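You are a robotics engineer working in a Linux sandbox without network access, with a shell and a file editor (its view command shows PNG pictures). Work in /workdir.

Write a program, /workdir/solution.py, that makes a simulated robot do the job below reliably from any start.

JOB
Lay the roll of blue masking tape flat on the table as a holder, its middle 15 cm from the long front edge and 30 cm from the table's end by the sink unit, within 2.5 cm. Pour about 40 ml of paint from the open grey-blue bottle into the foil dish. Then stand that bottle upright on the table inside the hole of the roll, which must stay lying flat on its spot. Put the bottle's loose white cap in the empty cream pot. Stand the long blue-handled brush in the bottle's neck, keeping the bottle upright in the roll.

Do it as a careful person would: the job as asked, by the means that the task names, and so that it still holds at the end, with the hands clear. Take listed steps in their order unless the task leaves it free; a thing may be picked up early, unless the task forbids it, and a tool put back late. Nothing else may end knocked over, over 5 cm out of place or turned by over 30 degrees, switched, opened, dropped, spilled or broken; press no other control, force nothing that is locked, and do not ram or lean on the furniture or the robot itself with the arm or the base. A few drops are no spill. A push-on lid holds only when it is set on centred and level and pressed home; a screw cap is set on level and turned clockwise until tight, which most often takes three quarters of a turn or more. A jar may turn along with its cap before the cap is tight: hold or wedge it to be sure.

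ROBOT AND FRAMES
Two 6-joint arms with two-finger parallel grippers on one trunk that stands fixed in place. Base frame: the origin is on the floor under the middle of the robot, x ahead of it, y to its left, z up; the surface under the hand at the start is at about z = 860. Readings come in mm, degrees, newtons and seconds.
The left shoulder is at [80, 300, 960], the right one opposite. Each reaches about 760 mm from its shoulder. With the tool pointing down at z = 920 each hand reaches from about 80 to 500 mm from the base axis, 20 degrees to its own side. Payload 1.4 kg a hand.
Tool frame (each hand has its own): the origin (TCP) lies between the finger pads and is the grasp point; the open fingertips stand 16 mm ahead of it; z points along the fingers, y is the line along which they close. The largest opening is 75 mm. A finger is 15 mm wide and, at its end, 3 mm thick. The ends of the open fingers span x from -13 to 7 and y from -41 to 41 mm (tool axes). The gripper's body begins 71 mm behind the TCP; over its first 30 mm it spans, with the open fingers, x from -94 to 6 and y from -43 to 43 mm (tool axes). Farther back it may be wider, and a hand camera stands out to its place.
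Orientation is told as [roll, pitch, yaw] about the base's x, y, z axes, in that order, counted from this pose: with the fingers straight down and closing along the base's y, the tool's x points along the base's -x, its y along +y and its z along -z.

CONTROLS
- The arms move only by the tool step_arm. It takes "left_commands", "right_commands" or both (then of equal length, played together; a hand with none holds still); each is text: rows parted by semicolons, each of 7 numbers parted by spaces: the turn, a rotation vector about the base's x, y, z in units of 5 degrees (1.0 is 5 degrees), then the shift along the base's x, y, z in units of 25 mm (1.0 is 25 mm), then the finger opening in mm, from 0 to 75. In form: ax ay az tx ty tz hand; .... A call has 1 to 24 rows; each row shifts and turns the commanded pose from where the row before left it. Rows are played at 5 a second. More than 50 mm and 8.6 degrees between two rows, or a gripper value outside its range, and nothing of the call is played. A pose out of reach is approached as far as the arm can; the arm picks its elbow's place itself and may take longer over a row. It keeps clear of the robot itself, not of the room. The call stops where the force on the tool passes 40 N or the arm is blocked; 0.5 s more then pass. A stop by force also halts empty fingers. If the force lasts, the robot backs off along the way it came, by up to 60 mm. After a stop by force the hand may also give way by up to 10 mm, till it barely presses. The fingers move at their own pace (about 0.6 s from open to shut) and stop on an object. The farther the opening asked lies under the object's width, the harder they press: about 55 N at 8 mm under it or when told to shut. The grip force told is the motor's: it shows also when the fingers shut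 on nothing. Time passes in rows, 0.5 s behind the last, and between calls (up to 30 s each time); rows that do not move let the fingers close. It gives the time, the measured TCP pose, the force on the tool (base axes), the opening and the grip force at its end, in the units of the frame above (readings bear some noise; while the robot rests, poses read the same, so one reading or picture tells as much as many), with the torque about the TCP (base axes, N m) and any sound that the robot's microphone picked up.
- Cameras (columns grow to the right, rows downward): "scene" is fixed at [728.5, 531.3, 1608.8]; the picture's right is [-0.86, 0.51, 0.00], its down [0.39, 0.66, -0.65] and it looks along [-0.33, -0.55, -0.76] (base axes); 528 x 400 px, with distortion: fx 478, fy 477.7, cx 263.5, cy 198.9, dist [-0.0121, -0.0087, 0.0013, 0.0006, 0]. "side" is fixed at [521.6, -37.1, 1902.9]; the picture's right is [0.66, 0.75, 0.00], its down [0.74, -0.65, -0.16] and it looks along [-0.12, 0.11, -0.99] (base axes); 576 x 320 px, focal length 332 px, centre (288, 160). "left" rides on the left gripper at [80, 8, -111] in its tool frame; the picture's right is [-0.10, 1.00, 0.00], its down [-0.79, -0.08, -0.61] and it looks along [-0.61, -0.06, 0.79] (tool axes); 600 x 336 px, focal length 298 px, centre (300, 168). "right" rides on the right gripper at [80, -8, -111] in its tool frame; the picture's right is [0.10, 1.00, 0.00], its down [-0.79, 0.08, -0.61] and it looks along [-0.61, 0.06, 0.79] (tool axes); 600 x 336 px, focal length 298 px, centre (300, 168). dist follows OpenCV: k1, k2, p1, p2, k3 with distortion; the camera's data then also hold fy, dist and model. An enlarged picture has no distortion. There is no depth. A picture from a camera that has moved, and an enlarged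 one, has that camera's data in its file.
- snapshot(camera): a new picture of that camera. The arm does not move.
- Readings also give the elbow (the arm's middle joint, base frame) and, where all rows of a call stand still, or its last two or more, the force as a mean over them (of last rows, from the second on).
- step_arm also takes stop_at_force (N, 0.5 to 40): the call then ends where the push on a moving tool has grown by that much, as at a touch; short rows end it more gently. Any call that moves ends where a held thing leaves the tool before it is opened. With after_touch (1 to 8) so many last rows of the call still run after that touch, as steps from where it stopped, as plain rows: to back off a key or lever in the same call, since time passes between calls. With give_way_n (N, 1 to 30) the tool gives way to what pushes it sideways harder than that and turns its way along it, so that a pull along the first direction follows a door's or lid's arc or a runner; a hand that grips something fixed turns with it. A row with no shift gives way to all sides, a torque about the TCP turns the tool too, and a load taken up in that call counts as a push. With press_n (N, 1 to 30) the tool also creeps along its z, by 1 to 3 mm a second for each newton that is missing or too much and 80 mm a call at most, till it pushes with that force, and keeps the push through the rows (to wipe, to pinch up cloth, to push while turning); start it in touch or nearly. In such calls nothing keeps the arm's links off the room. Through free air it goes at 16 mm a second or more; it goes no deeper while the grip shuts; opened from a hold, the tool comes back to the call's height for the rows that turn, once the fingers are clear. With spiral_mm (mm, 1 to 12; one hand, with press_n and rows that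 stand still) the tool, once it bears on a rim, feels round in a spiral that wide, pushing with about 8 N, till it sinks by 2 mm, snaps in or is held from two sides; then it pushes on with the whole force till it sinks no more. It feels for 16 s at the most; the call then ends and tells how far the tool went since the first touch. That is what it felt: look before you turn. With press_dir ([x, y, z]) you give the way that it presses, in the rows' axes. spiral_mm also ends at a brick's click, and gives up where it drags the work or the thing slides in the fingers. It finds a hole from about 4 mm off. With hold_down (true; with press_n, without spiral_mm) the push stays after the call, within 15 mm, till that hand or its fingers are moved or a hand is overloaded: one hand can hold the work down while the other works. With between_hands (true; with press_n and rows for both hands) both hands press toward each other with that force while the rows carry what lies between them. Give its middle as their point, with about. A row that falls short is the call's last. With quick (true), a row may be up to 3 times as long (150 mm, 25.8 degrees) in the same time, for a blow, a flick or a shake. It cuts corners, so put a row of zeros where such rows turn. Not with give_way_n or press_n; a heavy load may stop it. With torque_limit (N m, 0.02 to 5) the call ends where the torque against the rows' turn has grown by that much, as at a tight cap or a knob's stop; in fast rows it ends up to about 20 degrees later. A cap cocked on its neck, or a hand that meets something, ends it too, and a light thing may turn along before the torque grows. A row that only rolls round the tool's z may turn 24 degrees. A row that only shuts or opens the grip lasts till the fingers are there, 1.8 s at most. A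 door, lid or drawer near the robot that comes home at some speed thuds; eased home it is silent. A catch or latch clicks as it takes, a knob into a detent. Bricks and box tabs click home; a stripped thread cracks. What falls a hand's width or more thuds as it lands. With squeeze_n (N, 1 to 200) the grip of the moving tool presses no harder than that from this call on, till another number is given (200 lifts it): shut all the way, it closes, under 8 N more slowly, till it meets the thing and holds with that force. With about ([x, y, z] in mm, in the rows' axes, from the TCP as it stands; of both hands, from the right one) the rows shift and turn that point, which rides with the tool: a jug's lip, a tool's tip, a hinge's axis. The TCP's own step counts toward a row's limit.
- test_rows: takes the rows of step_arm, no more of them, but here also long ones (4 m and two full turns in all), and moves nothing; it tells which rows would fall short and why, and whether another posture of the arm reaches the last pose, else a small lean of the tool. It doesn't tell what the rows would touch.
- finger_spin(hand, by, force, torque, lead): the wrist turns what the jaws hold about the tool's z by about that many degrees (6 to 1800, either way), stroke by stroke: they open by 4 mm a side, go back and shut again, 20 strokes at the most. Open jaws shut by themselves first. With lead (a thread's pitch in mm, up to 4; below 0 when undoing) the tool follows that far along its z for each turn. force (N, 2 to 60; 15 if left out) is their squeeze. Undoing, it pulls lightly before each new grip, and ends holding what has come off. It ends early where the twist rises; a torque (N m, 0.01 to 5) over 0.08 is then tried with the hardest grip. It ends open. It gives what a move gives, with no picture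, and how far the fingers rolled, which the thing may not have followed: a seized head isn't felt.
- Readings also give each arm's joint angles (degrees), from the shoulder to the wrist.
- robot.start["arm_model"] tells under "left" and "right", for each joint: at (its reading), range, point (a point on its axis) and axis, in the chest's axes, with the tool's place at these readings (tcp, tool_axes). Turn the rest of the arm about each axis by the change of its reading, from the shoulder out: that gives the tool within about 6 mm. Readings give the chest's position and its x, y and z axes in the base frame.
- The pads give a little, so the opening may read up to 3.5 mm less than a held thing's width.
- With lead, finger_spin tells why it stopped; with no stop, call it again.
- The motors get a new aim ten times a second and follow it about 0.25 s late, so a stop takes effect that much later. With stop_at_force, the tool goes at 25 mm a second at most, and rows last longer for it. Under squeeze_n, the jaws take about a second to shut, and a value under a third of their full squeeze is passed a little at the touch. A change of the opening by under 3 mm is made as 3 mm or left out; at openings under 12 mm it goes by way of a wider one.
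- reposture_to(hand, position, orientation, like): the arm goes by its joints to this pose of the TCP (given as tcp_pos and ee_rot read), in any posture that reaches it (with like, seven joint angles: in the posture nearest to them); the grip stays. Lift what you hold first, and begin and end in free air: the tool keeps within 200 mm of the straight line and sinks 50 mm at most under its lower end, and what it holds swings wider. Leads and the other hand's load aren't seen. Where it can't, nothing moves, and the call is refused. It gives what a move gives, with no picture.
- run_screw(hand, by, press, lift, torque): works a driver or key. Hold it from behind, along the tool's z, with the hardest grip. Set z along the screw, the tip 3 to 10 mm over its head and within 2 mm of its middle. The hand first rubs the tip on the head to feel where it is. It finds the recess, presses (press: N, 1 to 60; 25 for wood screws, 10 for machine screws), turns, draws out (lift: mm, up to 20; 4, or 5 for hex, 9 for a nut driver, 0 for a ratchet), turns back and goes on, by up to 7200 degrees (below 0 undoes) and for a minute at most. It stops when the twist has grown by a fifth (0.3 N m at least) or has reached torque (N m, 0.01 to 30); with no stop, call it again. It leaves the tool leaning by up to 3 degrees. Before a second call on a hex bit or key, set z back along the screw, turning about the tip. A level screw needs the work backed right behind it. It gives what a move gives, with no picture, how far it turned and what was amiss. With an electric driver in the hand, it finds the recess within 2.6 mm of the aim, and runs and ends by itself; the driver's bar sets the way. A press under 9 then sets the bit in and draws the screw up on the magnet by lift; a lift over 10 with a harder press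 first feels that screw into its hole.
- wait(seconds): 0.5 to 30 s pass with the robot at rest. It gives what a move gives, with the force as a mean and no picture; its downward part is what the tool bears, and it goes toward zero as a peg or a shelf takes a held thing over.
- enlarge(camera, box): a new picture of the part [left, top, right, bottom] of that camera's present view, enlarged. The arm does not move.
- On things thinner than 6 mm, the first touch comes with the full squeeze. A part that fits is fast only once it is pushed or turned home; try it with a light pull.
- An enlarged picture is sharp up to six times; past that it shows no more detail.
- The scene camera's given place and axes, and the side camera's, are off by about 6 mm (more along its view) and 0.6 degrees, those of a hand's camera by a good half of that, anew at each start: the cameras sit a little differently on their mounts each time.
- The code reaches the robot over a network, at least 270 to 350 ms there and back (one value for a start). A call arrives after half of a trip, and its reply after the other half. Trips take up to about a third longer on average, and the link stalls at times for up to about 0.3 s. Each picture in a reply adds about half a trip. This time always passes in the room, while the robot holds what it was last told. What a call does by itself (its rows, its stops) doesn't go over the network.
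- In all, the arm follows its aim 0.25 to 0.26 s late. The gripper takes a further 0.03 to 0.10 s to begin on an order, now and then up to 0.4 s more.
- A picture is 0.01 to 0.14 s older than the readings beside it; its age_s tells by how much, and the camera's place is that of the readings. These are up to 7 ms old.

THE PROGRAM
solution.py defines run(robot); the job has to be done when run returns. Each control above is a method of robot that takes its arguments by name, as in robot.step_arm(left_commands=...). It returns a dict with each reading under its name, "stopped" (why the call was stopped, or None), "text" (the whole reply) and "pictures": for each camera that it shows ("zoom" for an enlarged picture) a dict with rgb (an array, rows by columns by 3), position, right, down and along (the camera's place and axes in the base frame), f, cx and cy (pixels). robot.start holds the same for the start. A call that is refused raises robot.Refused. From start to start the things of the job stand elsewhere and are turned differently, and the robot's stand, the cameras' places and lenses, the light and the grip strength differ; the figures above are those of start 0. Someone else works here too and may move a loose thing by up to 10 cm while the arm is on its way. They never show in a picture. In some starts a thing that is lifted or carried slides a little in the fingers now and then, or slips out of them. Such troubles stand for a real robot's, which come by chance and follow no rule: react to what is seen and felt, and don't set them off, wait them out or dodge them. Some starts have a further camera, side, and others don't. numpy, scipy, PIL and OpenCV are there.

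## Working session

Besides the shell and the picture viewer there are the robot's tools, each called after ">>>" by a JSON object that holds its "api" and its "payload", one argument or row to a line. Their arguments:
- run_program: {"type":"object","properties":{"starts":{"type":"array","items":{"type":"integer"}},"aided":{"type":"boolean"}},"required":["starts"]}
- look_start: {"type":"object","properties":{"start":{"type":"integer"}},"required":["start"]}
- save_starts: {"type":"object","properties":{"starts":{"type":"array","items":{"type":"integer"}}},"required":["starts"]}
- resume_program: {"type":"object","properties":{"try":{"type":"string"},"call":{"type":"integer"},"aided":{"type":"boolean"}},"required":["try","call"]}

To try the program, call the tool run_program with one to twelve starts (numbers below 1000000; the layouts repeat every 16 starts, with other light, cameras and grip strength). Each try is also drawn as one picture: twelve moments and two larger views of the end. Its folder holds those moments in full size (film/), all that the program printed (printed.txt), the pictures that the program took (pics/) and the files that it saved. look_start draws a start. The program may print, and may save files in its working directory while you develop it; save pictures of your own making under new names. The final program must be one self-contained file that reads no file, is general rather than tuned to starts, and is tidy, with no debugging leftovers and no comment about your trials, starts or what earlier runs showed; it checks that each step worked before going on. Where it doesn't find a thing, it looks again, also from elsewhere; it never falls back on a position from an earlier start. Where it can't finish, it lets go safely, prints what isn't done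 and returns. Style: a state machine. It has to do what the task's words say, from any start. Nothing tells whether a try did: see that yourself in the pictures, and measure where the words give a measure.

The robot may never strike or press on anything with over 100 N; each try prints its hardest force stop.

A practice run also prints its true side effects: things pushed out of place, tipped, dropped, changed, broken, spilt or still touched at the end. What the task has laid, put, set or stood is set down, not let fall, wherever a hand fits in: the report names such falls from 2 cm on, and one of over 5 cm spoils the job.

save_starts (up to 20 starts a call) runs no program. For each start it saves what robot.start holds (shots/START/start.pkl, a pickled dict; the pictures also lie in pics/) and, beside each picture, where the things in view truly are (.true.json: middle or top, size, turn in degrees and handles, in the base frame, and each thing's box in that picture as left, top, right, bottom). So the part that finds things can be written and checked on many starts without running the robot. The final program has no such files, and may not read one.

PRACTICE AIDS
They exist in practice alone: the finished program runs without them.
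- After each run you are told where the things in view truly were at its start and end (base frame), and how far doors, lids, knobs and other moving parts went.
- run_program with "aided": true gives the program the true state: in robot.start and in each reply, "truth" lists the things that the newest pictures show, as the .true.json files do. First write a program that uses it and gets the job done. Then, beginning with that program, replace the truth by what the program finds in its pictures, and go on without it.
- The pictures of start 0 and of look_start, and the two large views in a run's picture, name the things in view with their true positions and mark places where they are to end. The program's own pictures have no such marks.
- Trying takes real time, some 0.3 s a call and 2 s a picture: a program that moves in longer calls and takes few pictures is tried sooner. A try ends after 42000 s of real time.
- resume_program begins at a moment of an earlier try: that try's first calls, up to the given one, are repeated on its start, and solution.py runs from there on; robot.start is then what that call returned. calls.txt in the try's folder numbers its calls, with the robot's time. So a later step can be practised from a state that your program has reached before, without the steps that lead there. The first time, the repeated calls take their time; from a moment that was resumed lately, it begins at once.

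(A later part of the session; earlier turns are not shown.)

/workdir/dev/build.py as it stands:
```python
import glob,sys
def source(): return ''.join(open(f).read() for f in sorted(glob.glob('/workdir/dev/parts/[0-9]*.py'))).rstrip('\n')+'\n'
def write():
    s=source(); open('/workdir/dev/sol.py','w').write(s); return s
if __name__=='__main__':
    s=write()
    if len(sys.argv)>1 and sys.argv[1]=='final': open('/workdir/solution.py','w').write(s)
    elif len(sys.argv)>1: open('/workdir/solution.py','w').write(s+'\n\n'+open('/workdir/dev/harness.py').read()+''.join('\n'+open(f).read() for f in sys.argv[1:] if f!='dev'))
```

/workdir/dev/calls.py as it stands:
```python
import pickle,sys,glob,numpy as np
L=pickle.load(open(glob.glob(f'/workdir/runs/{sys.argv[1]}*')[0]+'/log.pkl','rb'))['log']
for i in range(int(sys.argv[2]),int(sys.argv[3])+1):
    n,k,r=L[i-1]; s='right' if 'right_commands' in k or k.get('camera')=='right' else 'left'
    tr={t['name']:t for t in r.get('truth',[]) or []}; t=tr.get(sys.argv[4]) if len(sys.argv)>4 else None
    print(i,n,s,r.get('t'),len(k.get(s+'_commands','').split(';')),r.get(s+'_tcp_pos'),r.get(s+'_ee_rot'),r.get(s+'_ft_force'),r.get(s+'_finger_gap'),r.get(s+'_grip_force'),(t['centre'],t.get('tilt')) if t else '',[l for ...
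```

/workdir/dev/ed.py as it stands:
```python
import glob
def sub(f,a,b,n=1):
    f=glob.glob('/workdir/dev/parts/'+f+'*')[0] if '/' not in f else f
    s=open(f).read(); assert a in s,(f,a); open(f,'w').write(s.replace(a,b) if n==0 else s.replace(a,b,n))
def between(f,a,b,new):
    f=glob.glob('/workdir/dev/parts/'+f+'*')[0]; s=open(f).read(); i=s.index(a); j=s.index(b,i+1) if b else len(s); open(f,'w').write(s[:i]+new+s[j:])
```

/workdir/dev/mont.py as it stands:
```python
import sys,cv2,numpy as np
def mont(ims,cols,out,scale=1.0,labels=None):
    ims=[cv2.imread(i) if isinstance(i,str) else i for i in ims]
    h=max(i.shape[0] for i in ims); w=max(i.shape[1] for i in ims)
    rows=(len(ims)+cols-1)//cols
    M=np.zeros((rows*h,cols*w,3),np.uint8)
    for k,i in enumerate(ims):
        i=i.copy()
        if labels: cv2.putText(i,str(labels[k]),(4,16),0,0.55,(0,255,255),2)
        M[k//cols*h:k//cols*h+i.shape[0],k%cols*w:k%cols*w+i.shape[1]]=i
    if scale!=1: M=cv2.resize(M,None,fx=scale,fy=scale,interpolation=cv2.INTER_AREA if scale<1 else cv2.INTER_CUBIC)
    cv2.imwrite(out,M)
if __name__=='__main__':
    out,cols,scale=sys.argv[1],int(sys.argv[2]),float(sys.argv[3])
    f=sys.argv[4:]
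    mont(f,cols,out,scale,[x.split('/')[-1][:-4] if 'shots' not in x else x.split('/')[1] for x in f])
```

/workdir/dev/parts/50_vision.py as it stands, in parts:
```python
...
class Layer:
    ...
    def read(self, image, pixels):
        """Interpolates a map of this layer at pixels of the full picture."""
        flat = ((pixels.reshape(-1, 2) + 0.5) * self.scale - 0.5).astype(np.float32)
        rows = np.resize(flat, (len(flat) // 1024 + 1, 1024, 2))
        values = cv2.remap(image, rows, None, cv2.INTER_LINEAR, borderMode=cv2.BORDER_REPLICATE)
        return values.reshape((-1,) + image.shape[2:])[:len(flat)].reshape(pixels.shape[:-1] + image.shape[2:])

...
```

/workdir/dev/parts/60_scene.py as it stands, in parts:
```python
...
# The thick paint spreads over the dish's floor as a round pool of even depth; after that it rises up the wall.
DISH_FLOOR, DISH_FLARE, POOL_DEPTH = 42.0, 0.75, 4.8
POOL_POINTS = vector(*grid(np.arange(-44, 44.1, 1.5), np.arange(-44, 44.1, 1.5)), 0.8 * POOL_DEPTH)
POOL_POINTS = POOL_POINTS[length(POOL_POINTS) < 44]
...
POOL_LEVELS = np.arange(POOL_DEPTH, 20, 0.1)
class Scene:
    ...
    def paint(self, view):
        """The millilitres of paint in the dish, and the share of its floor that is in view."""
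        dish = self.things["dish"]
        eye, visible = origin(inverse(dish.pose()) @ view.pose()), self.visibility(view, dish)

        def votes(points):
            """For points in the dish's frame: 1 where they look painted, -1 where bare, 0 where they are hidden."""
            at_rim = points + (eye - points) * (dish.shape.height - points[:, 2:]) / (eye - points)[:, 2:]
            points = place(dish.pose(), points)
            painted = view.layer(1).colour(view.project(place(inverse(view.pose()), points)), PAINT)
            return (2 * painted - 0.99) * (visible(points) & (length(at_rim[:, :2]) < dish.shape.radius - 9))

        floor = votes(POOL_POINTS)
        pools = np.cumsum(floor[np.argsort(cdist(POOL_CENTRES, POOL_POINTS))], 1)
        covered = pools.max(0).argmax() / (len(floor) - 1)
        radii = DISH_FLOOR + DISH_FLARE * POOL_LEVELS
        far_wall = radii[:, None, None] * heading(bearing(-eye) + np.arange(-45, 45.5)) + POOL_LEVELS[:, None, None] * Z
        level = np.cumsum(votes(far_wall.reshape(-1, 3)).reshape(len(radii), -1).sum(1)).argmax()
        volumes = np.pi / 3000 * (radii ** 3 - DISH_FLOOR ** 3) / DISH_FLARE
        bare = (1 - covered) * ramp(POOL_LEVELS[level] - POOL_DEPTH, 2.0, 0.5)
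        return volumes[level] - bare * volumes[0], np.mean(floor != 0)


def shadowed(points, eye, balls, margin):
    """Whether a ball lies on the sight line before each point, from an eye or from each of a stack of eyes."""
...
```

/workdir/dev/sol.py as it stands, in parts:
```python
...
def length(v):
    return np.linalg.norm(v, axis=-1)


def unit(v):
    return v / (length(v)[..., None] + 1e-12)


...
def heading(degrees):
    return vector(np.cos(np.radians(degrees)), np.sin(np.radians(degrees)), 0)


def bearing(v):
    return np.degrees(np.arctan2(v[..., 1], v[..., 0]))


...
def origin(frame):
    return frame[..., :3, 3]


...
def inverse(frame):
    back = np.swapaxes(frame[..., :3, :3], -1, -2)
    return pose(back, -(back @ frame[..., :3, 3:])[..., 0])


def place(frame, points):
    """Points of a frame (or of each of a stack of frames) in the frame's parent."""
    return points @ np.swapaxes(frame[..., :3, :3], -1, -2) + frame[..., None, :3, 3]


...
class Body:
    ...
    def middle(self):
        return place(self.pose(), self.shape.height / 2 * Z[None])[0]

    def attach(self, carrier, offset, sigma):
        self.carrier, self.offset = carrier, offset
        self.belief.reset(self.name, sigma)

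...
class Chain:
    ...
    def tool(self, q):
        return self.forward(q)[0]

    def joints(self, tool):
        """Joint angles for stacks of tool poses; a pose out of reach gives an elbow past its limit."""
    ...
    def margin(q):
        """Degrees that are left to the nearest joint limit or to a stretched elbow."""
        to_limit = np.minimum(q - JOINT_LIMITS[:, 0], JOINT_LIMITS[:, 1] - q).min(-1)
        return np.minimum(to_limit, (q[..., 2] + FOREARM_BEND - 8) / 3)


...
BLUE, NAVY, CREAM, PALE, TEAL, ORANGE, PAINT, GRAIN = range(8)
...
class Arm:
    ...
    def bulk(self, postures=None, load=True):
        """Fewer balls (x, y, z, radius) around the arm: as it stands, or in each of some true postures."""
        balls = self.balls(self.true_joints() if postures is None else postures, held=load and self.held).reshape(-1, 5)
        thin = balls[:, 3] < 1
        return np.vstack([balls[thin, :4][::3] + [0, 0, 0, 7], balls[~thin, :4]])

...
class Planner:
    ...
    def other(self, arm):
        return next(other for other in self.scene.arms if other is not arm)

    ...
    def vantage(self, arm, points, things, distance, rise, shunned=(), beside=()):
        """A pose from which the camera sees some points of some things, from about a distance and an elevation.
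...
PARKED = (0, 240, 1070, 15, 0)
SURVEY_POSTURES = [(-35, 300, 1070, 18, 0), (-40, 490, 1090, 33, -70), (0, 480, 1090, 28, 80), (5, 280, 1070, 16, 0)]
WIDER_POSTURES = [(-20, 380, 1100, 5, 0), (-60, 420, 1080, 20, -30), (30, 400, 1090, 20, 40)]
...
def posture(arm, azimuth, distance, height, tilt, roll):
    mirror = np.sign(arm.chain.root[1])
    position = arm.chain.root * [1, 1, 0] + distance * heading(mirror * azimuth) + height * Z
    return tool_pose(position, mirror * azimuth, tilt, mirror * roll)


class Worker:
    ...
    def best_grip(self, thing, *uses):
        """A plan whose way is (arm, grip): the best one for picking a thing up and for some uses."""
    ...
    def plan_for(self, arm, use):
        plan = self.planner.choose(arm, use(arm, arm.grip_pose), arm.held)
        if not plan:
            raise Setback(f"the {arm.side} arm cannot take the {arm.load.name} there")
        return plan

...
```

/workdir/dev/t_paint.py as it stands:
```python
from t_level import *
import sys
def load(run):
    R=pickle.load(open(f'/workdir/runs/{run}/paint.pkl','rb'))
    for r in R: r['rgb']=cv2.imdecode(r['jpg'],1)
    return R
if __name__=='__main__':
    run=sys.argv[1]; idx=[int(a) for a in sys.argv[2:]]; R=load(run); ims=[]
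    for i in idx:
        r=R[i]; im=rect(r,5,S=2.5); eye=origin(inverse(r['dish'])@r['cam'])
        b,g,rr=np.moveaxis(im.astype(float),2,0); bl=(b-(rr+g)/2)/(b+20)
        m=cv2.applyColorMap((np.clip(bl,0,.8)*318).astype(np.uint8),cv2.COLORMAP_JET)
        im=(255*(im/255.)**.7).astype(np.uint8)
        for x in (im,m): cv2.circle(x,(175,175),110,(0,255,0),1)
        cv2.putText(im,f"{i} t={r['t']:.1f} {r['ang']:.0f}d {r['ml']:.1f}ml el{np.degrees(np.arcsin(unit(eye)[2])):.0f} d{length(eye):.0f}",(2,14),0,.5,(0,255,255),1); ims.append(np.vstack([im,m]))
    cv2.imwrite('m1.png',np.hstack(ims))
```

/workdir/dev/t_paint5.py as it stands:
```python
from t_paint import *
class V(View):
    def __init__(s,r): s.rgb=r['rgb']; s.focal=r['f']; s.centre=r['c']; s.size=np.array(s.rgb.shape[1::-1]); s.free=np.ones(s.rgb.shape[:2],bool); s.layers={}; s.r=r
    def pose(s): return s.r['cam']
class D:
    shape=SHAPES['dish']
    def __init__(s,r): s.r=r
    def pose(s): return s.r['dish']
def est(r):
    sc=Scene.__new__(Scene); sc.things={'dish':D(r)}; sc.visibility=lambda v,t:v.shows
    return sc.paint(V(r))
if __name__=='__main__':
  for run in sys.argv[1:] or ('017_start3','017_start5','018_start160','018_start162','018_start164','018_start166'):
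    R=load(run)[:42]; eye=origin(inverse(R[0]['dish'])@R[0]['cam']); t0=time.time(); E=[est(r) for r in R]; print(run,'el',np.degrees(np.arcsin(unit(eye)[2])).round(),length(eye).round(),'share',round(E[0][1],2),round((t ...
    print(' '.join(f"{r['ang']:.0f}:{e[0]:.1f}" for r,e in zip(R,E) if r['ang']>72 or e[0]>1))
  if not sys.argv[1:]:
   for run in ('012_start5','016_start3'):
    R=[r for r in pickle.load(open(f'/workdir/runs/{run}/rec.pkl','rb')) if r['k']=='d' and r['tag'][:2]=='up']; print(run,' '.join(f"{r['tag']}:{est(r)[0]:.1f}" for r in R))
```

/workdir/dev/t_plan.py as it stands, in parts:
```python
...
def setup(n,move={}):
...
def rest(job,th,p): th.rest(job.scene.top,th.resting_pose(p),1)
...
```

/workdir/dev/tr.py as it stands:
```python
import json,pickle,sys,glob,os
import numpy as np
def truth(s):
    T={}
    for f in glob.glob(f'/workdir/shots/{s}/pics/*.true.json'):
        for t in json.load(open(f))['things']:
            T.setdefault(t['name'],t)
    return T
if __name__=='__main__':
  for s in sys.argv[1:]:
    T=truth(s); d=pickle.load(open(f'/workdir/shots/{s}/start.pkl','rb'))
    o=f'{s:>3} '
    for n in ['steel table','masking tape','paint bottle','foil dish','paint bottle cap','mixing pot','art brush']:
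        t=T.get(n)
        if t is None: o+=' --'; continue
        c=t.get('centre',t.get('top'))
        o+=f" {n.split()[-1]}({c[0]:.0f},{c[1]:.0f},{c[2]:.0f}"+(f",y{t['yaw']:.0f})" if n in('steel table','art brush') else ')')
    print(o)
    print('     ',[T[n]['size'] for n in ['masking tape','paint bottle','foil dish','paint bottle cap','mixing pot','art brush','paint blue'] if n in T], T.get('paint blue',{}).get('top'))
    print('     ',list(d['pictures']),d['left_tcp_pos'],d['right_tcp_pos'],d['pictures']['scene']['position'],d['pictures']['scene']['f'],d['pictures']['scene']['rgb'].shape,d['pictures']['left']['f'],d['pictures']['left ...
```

```bash
cd /workdir/dev; python - <<'E'
from ed import *
sub('60','DISH_FLOOR, DISH_FLARE, POOL_DEPTH = 42.0, 0.75, 4.8','DISH_FLOOR, DISH_FLARE = 42.0, 0.75\nPOOL_DEPTH, POOL_CROWN = 5.3, 0.5      # the crown is how far the pool stands over its edge on the wall')
sub('60','''        def votes(points):''','''        def votes(points, cue):''')
sub('60','points)), PAINT)','points)), cue)')
sub('60','floor = votes(POOL_POINTS)','floor = votes(POOL_POINTS, PAINT)')
between('60','        radii = DISH_FLOOR + DISH','        bare =','''        edges = POOL_LEVELS[:, None, None] - POOL_CROWN
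        far_wall = (DISH_FLOOR + DISH_FLARE * edges) * heading(bearing(-eye) + np.arange(-45, 45.5)) + edges * Z
        wall = sum(votes(far_wall.reshape(-1, 3), cue) for cue in (PAINT, BLUE))
        level = np.cumsum(wall.reshape(len(edges), -1).sum(1)).argmax()
        volumes = np.pi / 3000 * ((DISH_FLOOR + DISH_FLARE * POOL_LEVELS) ** 3 - DISH_FLOOR ** 3) / DISH_FLARE
''')
E
python t_paint5.py
cat > t_van.py <<'E'
from t_plan import *
def go(n,dist,rise,move={}):
    job=setup(n,move); w=job.worker; sc=job.scene; rest(job,job.tape,job.spot)
    over=partial(to_pour,sc); p=w.best_grip(job.bottle,over,job.in_roll)
    if not p: return 'nogrip'
    arm,grip=p.way; job.bottle.attach(arm,inverse(grip),np.zeros(6)); arm.load=job.bottle; arm.gap=50
    plan=w.plan_for(arm,over); arm.q=arm.aim=arm.chain.joints(plan.way[0]); wt=w.planner.other(arm)
    floor=place(job.dish.pose(),np.vstack([POOL_POINTS[::67],48*heading(np.arange(0,360,30))+8*Z]))
    out=f'{arm.side[0]} '
    for d in dist:
        v=w.planner.vantage(wt,floor,[job.dish],d,rise,(),plan.way[4:])
        eye=origin(v.way[0]@wt.camera.offset); e=eye-origin(job.dish.pose())
        hid=np.mean([shadowed(floor,eye,arm.bulk(q),0).mean() for q in arm.chain.joints(plan.way[5:7])])
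        out+=f'| el{np.degrees(np.arcsin(unit(e)[2])):3.0f} d{length(e):.0f} hid{hid:.2f} s{v.score:.0f} '
    return out+str(job.dish.middle.round())
for n in range(16): print(n,go(n,(290,380,450),55),flush=True)
E
python t_van.py
```

```text
017_start3 el 45.0 353.0 share 0.9 0.03
74:0.0 75:0.0 76:0.0 78:0.0 80:0.0 81:0.0 83:1.4 83:6.7 82:10.4 82:11.8 83:13.0 83:14.7 84:16.9 84:19.2 84:21.0 85:25.6 85:27.7 60:31.3
017_start5 el 20.0 348.0 share 0.36 0.03
73:0.0 75:0.0 76:0.0 78:0.0 79:0.0 81:0.0 82:0.0 84:0.0 85:6.7 84:16.6 84:21.2 83:24.5 83:26.3 84:26.3 84:30.0 85:31.7 86:36.7 60:45.2
018_start160 el 53.0 291.0 share 0.97 0.03
73:0.0 75:0.0 76:0.0 78:0.0 79:0.0 81:0.0 82:0.0 84:0.0 86:0.0 87:0.0 89:13.4 88:30.9 45:43.1
018_start162 el 38.0 290.0 share 0.83 0.03
73:0.0 75:0.0 76:0.0 78:0.0 79:0.0 81:0.0 82:0.0 84:0.0 85:0.0 87:10.8 86:23.3 45:37.6 82:37.0 83:36.2 84:37.7 85:36.8 86:36.7 87:37.4 88:37.0 89:48.1 90:56.1 91:65.9 46:72.1
018_start164 el 46.0 357.0 share 0.91 0.03
73:0.0 75:0.0 76:0.0 78:0.0 79:0.0 81:0.0 83:0.0 84:0.0 86:4.7 85:13.8 84:17.1 84:20.9 84:22.6 84:23.9 85:24.1 86:28.2 45:32.3
018_start166 el 28.0 291.0 share 0.65 0.03
73:0.0 75:0.0 76:0.0 78:0.0 79:0.0 81:0.0 82:0.5 84:5.0 83:10.0 83:13.4 84:15.6 84:18.4 85:22.4 85:30.6 85:30.0 86:31.3 86:34.2 88:40.7 89:49.5 89:56.1 91:65.1 92:72.1 93:82.6 94:90.1 95:99.5 96:103.8 97:114.6 99:124.8 99:129.5 100:137.2
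012_start5 up0:46.7 up1:51.7 up2:52.4 up3:62.8
016_start3 up_a:0.0 up_b:0.0 up0:69.0 up1:69.8 up2:90.9 up3:91.7 up4:91.7 up5:94.3
0 r | el 53 d294 hid0.00 s80 | el 45 d384 hid0.00 s81 | el 45 d454 hid0.00 s81 [ 529. -161.  872.]
1 r | el 37 d294 hid0.00 s73 | el 45 d384 hid0.00 s81 | el 45 d454 hid0.00 s81 [ 624. -187.  872.]
2 r | el 46 d351 hid0.00 s73 | el 46 d383 hid0.00 s79 | el 45 d453 hid0.00 s81 [ 550. -253.  872.]
3 r | el 46 d292 hid0.00 s75 | el 46 d382 hid0.00 s80 | el 45 d452 hid0.00 s81 [ 537. -220.  872.]
4 r | el 45 d295 hid0.00 s77 | el 45 d385 hid0.00 s79 | el 45 d455 hid0.00 s81 [ 526. -253.  872.]
5 l | el 53 d294 hid0.00 s84 | el 53 d384 hid0.00 s87 | el 53 d454 hid0.00 s85 [ 487. -190.  872.]
6 r | el 37 d294 hid0.00 s70 | el 37 d384 hid0.00 s76 | el 36 d454 hid0.00 s76 [ 588. -272.  872.]
7 l | el 45 d292 hid0.00 s83 | el 54 d383 hid0.00 s87 | el 53 d453 hid0.00 s86 [ 520. -150.  872.]
8 r | el 37 d292 hid0.00 s69 | el 37 d382 hid0.00 s74 | el 37 d452 hid0.00 s76 [ 643. -218.  872.]
9 r | el 45 d353 hid0.00 s74 | el 45 d385 hid0.00 s79 | el 45 d455 hid0.00 s81 [ 480. -303.  872.]
10 r | el 45 d295 hid0.00 s75 | el 45 d385 hid0.00 s81 | el 45 d455 hid0.00 s81 [ 523. -222.  872.]
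11 r | el 45 d295 hid0.00 s75 | el 45 d385 hid0.00 s78 | el 45 d455 hid0.00 s81 [ 570. -200.  872.]
12 r | el 36 d350 hid0.00 s71 | el 46 d382 hid0.00 s81 | el 45 d452 hid0.00 s81 [ 540. -265.  872.]
13 r | el 46 d293 hid0.00 s75 | el 46 d383 hid0.00 s79 | el 45 d453 hid0.00 s81 [ 537. -222.  872.]
14 r | el 45 d294 hid0.00 s75 | el 45 d383 hid0.00 s78 | el 45 d454 hid0.00 s81 [ 533. -214.  872.]
15 r | el 45 d295 hid0.00 s75 | el 45 d385 hid0.00 s81 | el 45 d455 hid0.00 s81 [ 520. -200.  872.]
```

```bash
cd /workdir/dev; cat > t_post.py <<'E'
from t_plan import *
job=setup(1); a=job.worker.arms[0]
for p in [PARKED]+SURVEY_POSTURES+WIDER_POSTURES+[(-20,380,1100,20,0),(-20,380,1080,18,0),(-60,420,1080,25,-30),(30,400,1090,25,40),(-20,440,1060,15,0),(25,430,1080,25,60)]:
    q=a.chain.joints(posture(a,*p)); print(p,q.round(),a.chain.margin(q).round(1), length(origin(a.chain.tool(q))-origin(posture(a,*p))).round())
E
python t_post.py; head -30 ../runs/018_start161/out.txt | cut -c1-200; python calls.py 018_start161 22 45 | cut -c1-130; python tr.py 1 | head -12
```

```text
(0, 240, 1070, 15, 0) [ 0. -8. 90. 83. 90. -0.] 5.4 0.0
(-35, 300, 1070, 18, 0) [-35.   2.  81.  79.  90.  -0.] 9.2 0.0
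(-40, 490, 1090, 33, -70) [-34.  28.  50.  69.  93. -65.] 9.4 0.0
(0, 480, 1090, 28, 80) [-6. 30. 46. 76. 87. 75.] 7.9 0.0
(5, 280, 1070, 16, 0) [ 5.  0. 83. 81. 90.  0.] 7.1 0.0
(-20, 380, 1100, 5, 0) [-20.  45.   0. 116.  90.  -0.] -28.3 22.0
(-60, 420, 1080, 20, -30) [-57.  33.  39.  89.  91. -27.] -1.0 0.0
(30, 400, 1090, 20, 40) [26. 26. 47. 87. 89. 36.] 0.9 0.0
(-20, 380, 1100, 20, 0) [-20.  25.  45.  90.  90.  -0.] -2.2 0.0
(-20, 380, 1080, 18, 0) [-20.  24.  52.  87.  90.  -0.] 1.3 0.0
(-60, 420, 1080, 25, -30) [-57.  24.  53.  78.  91. -27.] 10.1 0.0
(30, 400, 1090, 25, 40) [26. 19. 59. 78. 88. 36.] 10.4 0.0
(-20, 440, 1060, 15, 0) [-20.  49.   0. 102.  90.  -0.] -13.9 45.0
(25, 430, 1080, 25, 60) [19. 22. 57. 75. 88. 55.] 11.9 0.0
      fit p0 l fingers ok  q=0.73 c=0.73 o=0.73 sh=1.00 m=3.7 d=137 [397.2 301.9 885.2] 
      fit p0 r fingers ok  q=0.57 c=0.57 o=0.57 sh=1.00 m=3.8 d=137 [ 396.1 -299.8  884.3] 
   [2 t=6 w=4] travel cpu=0.0 ('left', 'at [ 300.  300. 1070.] tilt 15 az 0', [0.0, -8.0, 90.0, 83.0, 90.0, -0.0])
   [4 t=11 w=9] travel cpu=0.0 ('right', 'at [ 300. -300. 1070.] tilt 15 az 0', [0.0, -8.0, 90.0, 82.0, 90.0, 0.0])
   [5 t=14 w=11] travel cpu=0.0 ('left', 'at [ 306.  128. 1070.] tilt 18 az -35', [-35.0, 3.0, 81.0, 79.0, 90.0, 0.0])
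   [7 t=19 w=15] travel cpu=0.0 ('left', 'at [ 435.  -15. 1090.] tilt 33 az -40', [-34.0, 29.0, 49.0, 69.0, 93.0, -65.0])
   [10 t=28 w=21] travel cpu=0.0 ('left', 'at [ 540.  300. 1090.] tilt 28 az 0', [-6.0, 31.0, 45.0, 76.0, 87.0, 75.0])
   [12 t=33 w=25] travel cpu=0.0 ('left', 'at [ 339.  324. 1070.] tilt 16 az 5', [5.0, 0.0, 83.0, 81.0, 90.0, -0.0])
   [14 t=36 w=27] travel cpu=0.0 ('left', 'at [ 300.  300. 1070.] tilt 15 az 0', [-0.0, -8.0, 90.0, 83.0, 90.0, -0.0])
   [15 t=38 w=28] travel cpu=0.0 ('right', 'at [ 306. -128. 1070.] tilt 18 az 35', [35.0, 3.0, 81.0, 78.0, 90.0, 0.0])
   [17 t=43 w=32] travel cpu=0.0 ('right', 'at [ 435.   15. 1090.] tilt 33 az 40', [34.0, 29.0, 49.0, 69.0, 87.0, 65.0])
   [20 t=52 w=39] travel cpu=0.0 ('right', 'at [ 540. -300. 1090.] tilt 28 az 0', [6.0, 31.0, 45.0, 77.0, 93.0, -75.0])
   [22 t=58 w=43] travel cpu=0.0 ('right', 'at [ 339. -324. 1070.] tilt 16 az -5', [-5.0, -0.0, 84.0, 81.0, 90.0, 0.0])
   [24 t=60 w=45] travel cpu=0.0 ('right', 'at [ 300. -300. 1070.] tilt 15 az 0', [-0.0, -7.0, 89.0, 83.0, 90.0, 0.0])
   [24 t=60 w=75] survey cpu=13.0 {'tape': [613.0, 247.0, 873.0], 'bottle': [513.0, -188.0, 933.0], 'dish': [626.0, -188.0, 872.0], 'cap': [551.0, -1.0, 869.0], 'pot': [688.0, -57.0, 890.0]}
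   [24 t=60 w=76] find_corner cpu=0.5 [471. 393. 861.]
   [25 t=75 w=86] travel cpu=0.0 ('left', 'at [ 417.  170. 1100.] tilt 5 az -20', [-5.0, 2.0, 75.0, 87.0, 89.0, -0.0])
   [27 t=79 w=89] travel cpu=0.0 ('left', 'at [ 270.  -64. 1080.] tilt 20 az -60', [-57.0, -0.0, 88.0, 76.0, 88.0, -42.0])
   [30 t=87 w=96] travel cpu=0.0 ('left', 'at [ 406.  500. 1090.] tilt 20 az 30', [44.0, 23.0, 57.0, 80.0, 88.0, 39.0])
   [32 t=90 w=99] travel cpu=0.0 ('left', 'at [ 300.  300. 1070.] tilt 15 az 0', [31.0, -17.0, 102.0, 81.0, 92.0, 16.0])
   [33 t=92 w=100] travel cpu=0.0 ('right', 'at [ 417. -170. 1100.] tilt 5 az 20', [6.0, 3.0, 73.0, 87.0, 89.0, 1.0])
   [35 t=96 w=104] travel cpu=0.0 ('right', 'at [ 270.   64. 1080.] tilt 20 az 60', [57.0, 2.0, 86.0, 78.0, 91.0, 41.0])
   [38 t=104 w=111] travel cpu=0.0 ('right', 'at [ 406. -500. 1090.] tilt 20 az -30', [-44.0, 21.0, 61.0, 77.0, 90.0, -38.0])
   [40 t=108 w=114] travel cpu=0.0 ('right', 'at [ 300. -300. 1070.] tilt 15 az 0', [-28.0, -16.0, 103.0, 80.0, 88.0, -13.0])
   [40 t=108 w=120] survey cpu=6.2 {'tape': [611.0, 248.0, 873.0], 'bottle': [513.0, -187.0, 934.0], 'dish': [626.0, -186.0, 873.0], 'cap': [550.0, -0.0, 870.0], 'pot': [689.0, -56.0, 891.0], 'brush':
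   [40 t=108 w=120] survey cpu=20.1 =======================
   [41 t=116 w=125] travel cpu=0.0 ('left', 'at [ 300.  300. 1070.] tilt 15 az 0', [30.0, -16.0, 103.0, 81.0, 92.0, 15.0])
   [42 t=117 w=127] travel cpu=0.0 ('right', 'at [ 300. -300. 1070.] tilt 15 az 0', [-29.0, -16.0, 103.0, 81.0, 88.0, -13.0])
      fit p15 l tape    ok  q=0.89 c=0.91 o=0.87 sh=1.00 m=3.5 d=564 [611.2 248.2 873.4] ('err', array([-1.8, -2.8,  1.4]))
      fit p15 l cap     BAD q=0.21 c=0.16 o=0.40 sh=0.44 m=1.3 d=626 [550.   -0.6 869.7] ('err', array([ 0. , -0.6,  1.7]))
22 step_arm right 57.6 22 [336.2, -324.9, 1067.9] [-0.1, -15.4, -5.3] [4.6, 1.1, 4.4] 0.0 41.0  []
23 snapshot right None 1 None None None None None  []
24 step_arm right 59.7 4 [300.3, -300.1, 1070.8] [0.1, -14.6, -0.1] [1.5, -0.5, 1.9] 0.0 41.0  []
25 step_arm left 74.7 10 [337.1, 278.5, 1095.6] [0.5, -16.1, -4.7] [-4.4, 2.3, -4.6] 0.0 37.8  []
26 snapshot left None 1 None None None None None  []
27 step_arm left 78.8 14 [198.5, 38.5, 1051.0] [-9.2, -12.6, -14.4] [-0.1, 0.5, 1.6] 0.0 38.4  []
28 snapshot left None 1 None None None None None  []
29 step_arm left 83.1 15 [374.4, 300.7, 1059.9] [2.2, -17.5, -5.0] [-3.0, -0.8, -3.3] 0.0 37.4  []
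30 step_arm left 86.9 15 [329.6, 604.7, 1068.0] [14.4, -14.7, 3.4] [-2.8, -2.9, -3.5] 0.0 38.0  []
31 snapshot left None 1 None None None None None  []
32 step_arm left 90.5 11 [225.6, 406.3, 1046.8] [1.6, -12.9, 14.5] [0.0, 1.7, 1.8] 0.0 38.2  []
33 step_arm right 92.1 10 [341.9, -270.0, 1095.7] [0.7, -16.1, 5.0] [-2.7, -1.7, -3.3] 0.0 40.8  []
34 snapshot right None 1 None None None None None  []
35 step_arm right 96.2 14 [200.1, -34.0, 1052.7] [9.3, -11.6, 14.6] [1.1, -0.4, 1.6] 0.0 41.0  []
36 snapshot right None 1 None None None None None  []
37 step_arm right 100.5 15 [377.6, -294.6, 1057.9] [-1.1, -18.0, 5.2] [-2.4, 0.1, -1.8] 0.0 41.0  []
38 step_arm right 104.4 15 [336.1, -598.1, 1062.9] [-13.3, -16.9, -3.2] [-4.2, 3.6, -3.5] 0.0 41.0  []
39 snapshot right None 1 None None None None None  []
40 step_arm right 107.9 11 [233.4, -397.2, 1043.0] [-0.8, -13.2, -14.5] [1.7, -1.6, 1.6] 0.0 41.1  []
41 step_arm left 115.5 3 [228.8, 404.4, 1045.0] [1.8, -12.6, 14.3] [-1.3, 0.0, -2.1] 0.0 38.2  []
42 step_arm right 116.9 3 [229.8, -397.9, 1040.9] [-0.4, -11.6, -15.2] [-1.0, 0.0, -4.0] 0.0 41.6  []
43 snapshot left None 1 None None None None None  []
44 snapshot right None 1 None None None None None  []
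45 step_arm left 121.8 14 [469.6, 318.3, 910.3] [-6.6, -40.7, 7.5] [-0.7, 0.2, 1.9] 41.9 0.1  []
  1  table(930,-300,860,y-180) tape(613,251,872) bottle(510,-187,933) dish(624,-187,872) cap(550,0,868) pot(690,-57,890) brush(645,-351,865,y160)
      [[112.0, 112.0, 25.0], [52.0, 52.0, 146.0], [124.0, 120.0, 24.0], [31.0, 31.0, 17.0], [68.0, 66.0, 60.0], [225.0, 9.0, 10.0], [34.0, 34.0]] [510.0, -187.0, 864.0]
      ['scene', 'right', 'left', 'side'] [397.3, 301.2, 884.6] [396.4, -300.1, 884.1] [1259.2  -72.  1506.6] 509.3 (400, 528, 3) 298.0 (336, 600, 3)
```

```bash
cd /workdir/dev; python - <<'E'
import pickle,glob,collections,re
L=pickle.load(open('/workdir/runs/018_start161/log.pkl','rb'))['log']
for i in (25,27): print(L[i-1][2]['text'][:420],'\n',list(L[i-1][2].keys()))
c=collections.Counter()
for f in sorted(glob.glob('/workdir/runs/01[78]*/log.pkl')):
    for i,(n,k,r) in enumerate(pickle.load(open(f,'rb'))['log']):
        if n=='step_arm':
            for l in r['text'].split('\n'):
                if not re.match(r'(t|left_|right_|chest)',l): c[f[14:26]+' '+re.sub(r'[-\d.]+','N',l)[:150]]+=1
for k,v in c.items(): print(v,k)
E
grep -n "cap\|Setback" ../runs/018_start160/out.txt | grep -v "fit p.* cap .*sh=0\.[0-4]" | sed -n '1,200p' | grep -n "" | tail -45 | cut -c1-170
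```

```text
t: 74.7
left_tcp_pos: [337.1, 278.5, 1095.6]
left_ee_rot: [0.5, -16.1, -4.7]
left_ft_force: [-4.4, 2.3, -4.6]
left_ft_torque: [-0.01, -0.04, -0.03]
left_finger_gap: 0.0
left_grip_force: 37.8
left_joint angles: [4.7, 1.9, 0.0, 74.8, 87.2, 90.5, 0.0]
left_elbow: [89.0, 297.9, 1224.0]
left hand out of reach, approached as far as the arm can: row 3 (row 3: joint 4 at its end (1 is at the shoulder); short by 8.0 mm and 1. 
 ['stopped', 'text', 't', 'left_tcp_pos', 'left_ee_rot', 'left_ft_force', 'left_ft_torque', 'left_finger_gap', 'left_grip_force', 'left_joint angles', 'left_elbow', 'left hand out of reach, approached as far as the arm can', 'right_tcp_pos', 'right_ee_rot', 'right_ft_force', 'right_ft_torque', 'right_finger_gap', 'right_grip_force', 'right_joint angles', 'right_elbow', "left joints allow a turn about the tool's z of", 'chest position', 'chest axes', 'truth', 'pictures', 'wall']
t: 78.8
left_tcp_pos: [198.5, 38.5, 1051.0]
left_ee_rot: [-9.2, -12.6, -14.4]
left_ft_force: [-0.1, 0.5, 1.6]
left_ft_torque: [0.0, 0.07, -0.06]
left_finger_gap: 0.0
left_grip_force: 38.4
left_joint angles: [57.4, -0.1, 0.0, 88.2, 76.5, 91.7, 41.8]
left_elbow: [70.9, 283.1, 1224.0]
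right_tcp_pos: [298.5, -300.1, 1069.4]
right_ee_rot: [0.1, -14.3, -0.1]
right_ft_force: [2.1, -0.3, 2.4]
right_ft_torque: [-0.02, 0.03, 0 
 ['stopped', 'text', 't', 'left_tcp_pos', 'left_ee_rot', 'left_ft_force', 'left_ft_torque', 'left_finger_gap', 'left_grip_force', 'left_joint angles', 'left_elbow', 'right_tcp_pos', 'right_ee_rot', 'right_ft_force', 'right_ft_torque', 'right_finger_gap', 'right_grip_force', 'right_joint angles', 'right_elbow', "left joints allow a turn about the tool's z of", 'chest position', 'chest axes', 'truth', 'pictures', 'wall']
62 017_start3/l left joints allow a turn about the tool's z of: [N, N]
185 017_start3/l right joints allow a turn about the tool's z of: [N, N]
2 017_start3/l stopped in row N (right hand): the held thing left the tool; the commanded pose is now the measured one
63 017_start5/l left joints allow a turn about the tool's z of: [N, N]
126 017_start5/l right joints allow a turn about the tool's z of: [N, N]
115 018_start160 left joints allow a turn about the tool's z of: [N, N]
150 018_start160 right joints allow a turn about the tool's z of: [N, N]
1 018_start160 stopped in row N (left hand): the held thing left the tool; the commanded pose is now the measured one
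17 018_start161 left joints allow a turn about the tool's z of: [N, N]
14 018_start161 right joints allow a turn about the tool's z of: [N, N]
1 018_start161 left hand out of reach, approached as far as the arm can: row N (row N: joint N at its end (N is at the shoulder); short by N mm and N degrees)
1 018_start161 right hand out of reach, approached as far as the arm can: row N (row N: joint N at its end (N is at the shoulder); short by N mm and N degrees)
52 018_start162 left joints allow a turn about the tool's z of: [N, N]
151 018_start162 right joints allow a turn about the tool's z of: [N, N]
1 018_start162 right hand out of reach, approached as far as the arm can: row N (row N: the arm can't take that pose from this posture; short by N mm and N degrees)
56 018_start164 left joints allow a turn about the tool's z of: [N, N]
175 018_start164 right joints allow a turn about the tool's z of: [N, N]
1 018_start164 stopped in row N (right hand): the held thing left the tool; the commanded pose is now the measured one
73 018_start166 left joints allow a turn about the tool's z of: [N, N]
512 018_start166 right joints allow a turn about the tool's z of: [N, N]
58 018_start168 left joints allow a turn about the tool's z of: [N, N]
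104 018_start168 right joints allow a turn about the tool's z of: [N, N]
2 018_start168 stopped in row N (right hand): the held thing left the tool; the commanded pose is now the measured one
4:34:      fit p11 l cap     ok  q=0.67 c=0.73 o=0.61 sh=1.00 m=1.2 d=319 [446.8  57.5 869.6] ('err', array([-3.2,  7.5,  1.6]))
5:39:      fit p12 l cap     ok  q=0.69 c=0.71 o=0.67 sh=1.00 m=1.7 d=282 [446.7  57.6 869.6] ('err', array([-3.3,  7.6,  1.6]))
6:42:Setback while trying to lay the tape roll on its spot: the tape has been moved
7:48:      fit p13 l cap     ok  q=0.65 c=0.69 o=0.61 sh=1.00 m=1.5 d=464 [446.4  58.1 870. ] ('err', array([-3.6,  8.1,  2. ]))
8:52:      fit p14 r cap     ok  q=0.70 c=0.78 o=0.64 sh=1.00 m=1.1 d=525 [446.4  58.1 870. ] ('err', array([-3.6,  8.1,  2. ]))
9:61:      fit p15 l cap     ok  q=0.66 c=0.66 o=0.67 sh=1.00 m=2.3 d=304 [446.3  58.3 870. ] ('err', array([-3.7,  8.3,  2. ]))
10:66:      fit p16 l cap     ok  q=0.66 c=0.67 o=0.65 sh=0.68 m=1.5 d=267 [446.4  58.3 869.8] ('err', array([-3.6,  8.3,  1.8]))
11:83:      fit p19 l cap     ok  q=0.68 c=0.69 o=0.67 sh=0.93 m=0.4 d=251 [446.4  58.5 870. ] ('err', array([-3.6,  8.5,  2. ]))
12:90:      fit p20 l cap     ok  q=0.66 c=0.69 o=0.63 sh=1.00 m=1.0 d=465 [446.2  58.8 869.9] ('err', array([-3.8,  8.8,  1.9]))
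13:95:      fit p21 r cap     ok  q=0.68 c=0.77 o=0.59 sh=1.00 m=1.5 d=525 [446.2  58.6 869.9] ('err', array([-3.8,  8.6,  1.9]))
14:112:Setback while trying to pour the paint into the dish: stopped in row 7 (left hand): the held thing left the tool; the commanded pose is now the measured one
15:129:      fit p25 l cap     ok  q=0.67 c=0.70 o=0.63 sh=1.00 m=1.0 d=456 [446.1  58.6 869.8] ('err', array([-3.9,  8.6,  1.8]))
16:134:      fit p26 r cap     ok  q=0.68 c=0.76 o=0.61 sh=1.00 m=1.1 d=527 [446.   58.6 869.8] ('err', array([-4. ,  8.6,  1.8]))
17:147:      fit p28 r cap     BAD q=0.00 c=0.00 o=0.69 sh=0.62 m=5.4 d=212 [447.   59.3 870. ] ('err', array([-3. ,  9.3,  2. ]))
18:167:      fit p32 l cap     BAD q=0.00 c=-0.21 o=0.53 sh=0.52 m=4.0 d=249 [447.6  59.1 870.1] ('err', array([-2.4,  9.1,  2.1]))
19:244:      fit p62 l cap     ok  q=0.62 c=0.64 o=0.61 sh=1.00 m=1.3 d=458 [448.6  59.7 869.6] ('err', array([-1.4,  9.7,  1.6]))
20:249:      fit p63 r cap     ok  q=0.70 c=0.80 o=0.62 sh=1.00 m=1.0 d=525 [448.6  59.5 869.6] ('err', array([-1.4,  9.5,  1.6]))
21:252:   [202 t=450 w=1122] best_grip cpu=3.3 ('cap', -10.5, ('left', 'at [-3.  0. 23.] tilt 15 az 0'))
22:255:      fit p64 l cap     ok  q=0.70 c=0.68 o=0.72 sh=1.00 m=2.3 d=224 [448.6  59.7 869.6] ('err', array([-1.4,  9.7,  1.6]))
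23:263:      fit p65 l cap     ok  q=0.69 c=0.72 o=0.66 sh=1.00 m=1.3 d=180 [448.4  59.8 869.6] ('err', array([-1.6,  9.8,  1.6]))
24:271:      fit p66 l cap     ok  q=0.52 c=0.53 o=0.58 sh=0.57 m=0.7 d=154 [449.2  58.6 901.1] ('err', array([-1.8,  9.6,  0.1]))
25:277:      fit p67 l cap     ok  q=0.39 c=0.34 o=0.53 sh=0.55 m=0.9 d=154 [582.7  11.  983.5] ('err', array([ 0.7, 12. , -0.5]))
26:280:      fit p68 l cap     BAD q=0.24 c=0.15 o=0.47 sh=0.55 m=0.5 d=155 [607.3  -4.1 946. ] ('err', array([ 0.3, 10.9,  2. ]))
27:281:      fit p68 l cap     BAD q=0.24 c=0.15 o=0.47 sh=0.55 m=0.2 d=155 [607.3  -4.1 946. ] ('err', array([ 0.3, 10.9,  2. ]))
28:282:      fit p68 l cap     ok  q=0.37 c=0.32 o=0.43 sh=0.73 m=12.9 d=155 [582.1 -32.7 946. ] ('err', array([-24.9, -17.7,   2. ]))
29:285:      fit p68 l cap     ok  q=0.37 c=0.32 o=0.43 sh=0.73 m=0.1 d=155 [582.3 -30.6 944. ] ('err', array([-24.7, -15.6,   0. ]))
30:287:Setback while trying to put the cap in the pot: the cap does not get into the pot
31:290:      fit p69 l cap     ok  q=0.33 c=0.27 o=0.42 sh=0.80 m=20.6 d=154 [564.5  -3.3 971.8] ('err', array([-25.5, -15.3,  -4.2]))
32:295:      fit p70 l cap     BAD q=0.00 c=0.09 o=-0.01 sh=0.80 m=0.0 d=154 [467.   11.5 901.5] ('err', array([-18. , -25.5,   3.5]))
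33:296:      fit p70 l cap     BAD q=0.06 c=0.11 o=0.03 sh=0.80 m=0.7 d=154 [467.   11.5 901.5] ('err', array([-18. , -25.5,   3.5]))
34:297:      fit p70 l cap     ok  q=0.49 c=0.42 o=0.68 sh=0.55 m=13.1 d=154 [484.5  44.7 895. ] ('err', array([-0.5,  7.7, -3. ]))
35:301:Setback while trying to put the cap in the pot: the left arm does not reach
36:308:      fit p71 l cap     ok  q=0.64 c=0.66 o=0.63 sh=1.00 m=2.6 d=505 [464.5  14.3 869.6] ('err', array([-0.5, 10.3,  1.6]))
37:313:      fit p72 r cap     ok  q=0.66 c=0.71 o=0.62 sh=1.00 m=2.7 d=504 [464.1  13.7 869.5] ('err', array([-0.9,  9.7,  1.5]))
38:316:   [248 t=565 w=1276] best_grip cpu=3.2 ('cap', -11.4, ('right', 'at [-6.  0. 21.] tilt 30 az 0'))
39:319:      fit p73 r cap     ok  q=0.71 c=0.72 o=0.70 sh=1.00 m=3.1 d=216 [463.8  13.7 869.5] ('err', array([-1.2,  9.7,  1.5]))
40:326:      fit p74 r cap     ok  q=0.66 c=0.70 o=0.62 sh=1.00 m=0.9 d=172 [463.9  13.1 869.5] ('err', array([-1.1,  9.1,  1.5]))
41:333:      fit p75 r cap     ok  q=0.61 c=0.58 o=0.69 sh=0.62 m=0.3 d=145 [462.   13.2 895.5] ('err', array([-2. ,  9.2,  0.5]))
42:340:      fit p76 r cap     BAD q=0.10 c=0.02 o=0.50 sh=0.62 m=0.3 d=145 [574.4 -12.6 970.2] ('err', array([-1.6, 12.4, -1.8]))
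43:342:      fit p77 r cap     BAD q=0.18 c=0.08 o=0.42 sh=0.62 m=0.3 d=145 [607.    3.9 946.1] ('err', array([-4. , 14.9, -1.9]))
44:343:      fit p77 r cap     BAD q=0.04 c=0.00 o=0.50 sh=0.65 m=4.7 d=145 [607.    3.9 946.1] ('err', array([-4. , 14.9, -1.9]))
45:344:      fit p77 r cap     BAD q=0.33 c=0.42 o=0.26 sh=0.75 m=10.3 d=145 [607.    3.9 946.1] ('err', array([-4. , 14.9, -1.9]))
46:347:      fit p77 r cap     BAD q=0.18 c=0.08 o=0.42 sh=0.62 m=0.5 d=145 [608.1   1.7 946.2] ('err', array([-2.9, 12.7, -1.8]))
47:352:      fit p78 r cap     BAD q=0.28 c=0.24 o=0.33 sh=1.00 m=1.0 d=221 [601.4  -0.5 873.6] ('err', array([-7.6,  7.5,  1.6]))
48:353:   [278 t=641 w=1375] stow_cap cpu=6.7 =======================
```

```bash
cd /workdir/dev; tail -8 dbg.py; python - <<'E'
import pickle,glob,cv2,numpy as np,re
ims=[]
for s in (160,162,164):
    d=f'/workdir/runs/018_start{s}'; L=pickle.load(open(d+'/log.pkl','rb'))['log']
    n=int(re.findall(r'\[(\d+) t=\S+ w=\S+\] stow_cap',open(d+'/out.txt').read())[-1])
    P=[r['pictures'] for nm,k,r in L[:n] if r.get('pictures')]
    row=[cv2.imdecode(list(p.values())[0]['jpg'],1)[...,::-1] for p in P[-3:]]
    ims.append(np.hstack([cv2.resize(x,(600,336)) for x in row]))
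    for i,(nm,k,r) in enumerate(L):
        for key in r:
            if 'out of reach' in key: print(s,i+1,key,r[key],r['right_joint angles'])
cv2.imwrite('m1.png',np.vstack(ims))
E
grep -n "^   \[1[01][0-9] " ../runs/018_start162/out.txt | head -3 | cut -c1-150
```

```text
    for p,s in zip(u,fit.edge_shown):
        if s: cv2.circle(im,tuple(int(round(a)) for a in M@[*p,1]),1,(0,255,0),-1)
    cv2.putText(im,label,(2,12),0,.42,(0,255,255),1); return im
def sub(f,a,b,n=1):
    f='/workdir/dev/parts/'+f if '/' not in f else f
    s=open(f).read(); assert a in s,(f,a); open(f,'w').write(s.replace(a,b) if n==0 else s.replace(a,b,n))
class Fake:
    def __init__(s,start): s.start=start
162 176 right hand out of reach, approached as far as the arm can row 1 (row 1: the arm can't take that pose from this posture; short by 0.0 mm and 3.0 degrees) [34.4, 35.5, 0.0, 91.4, -20.9, 89.4, -0.1]
```

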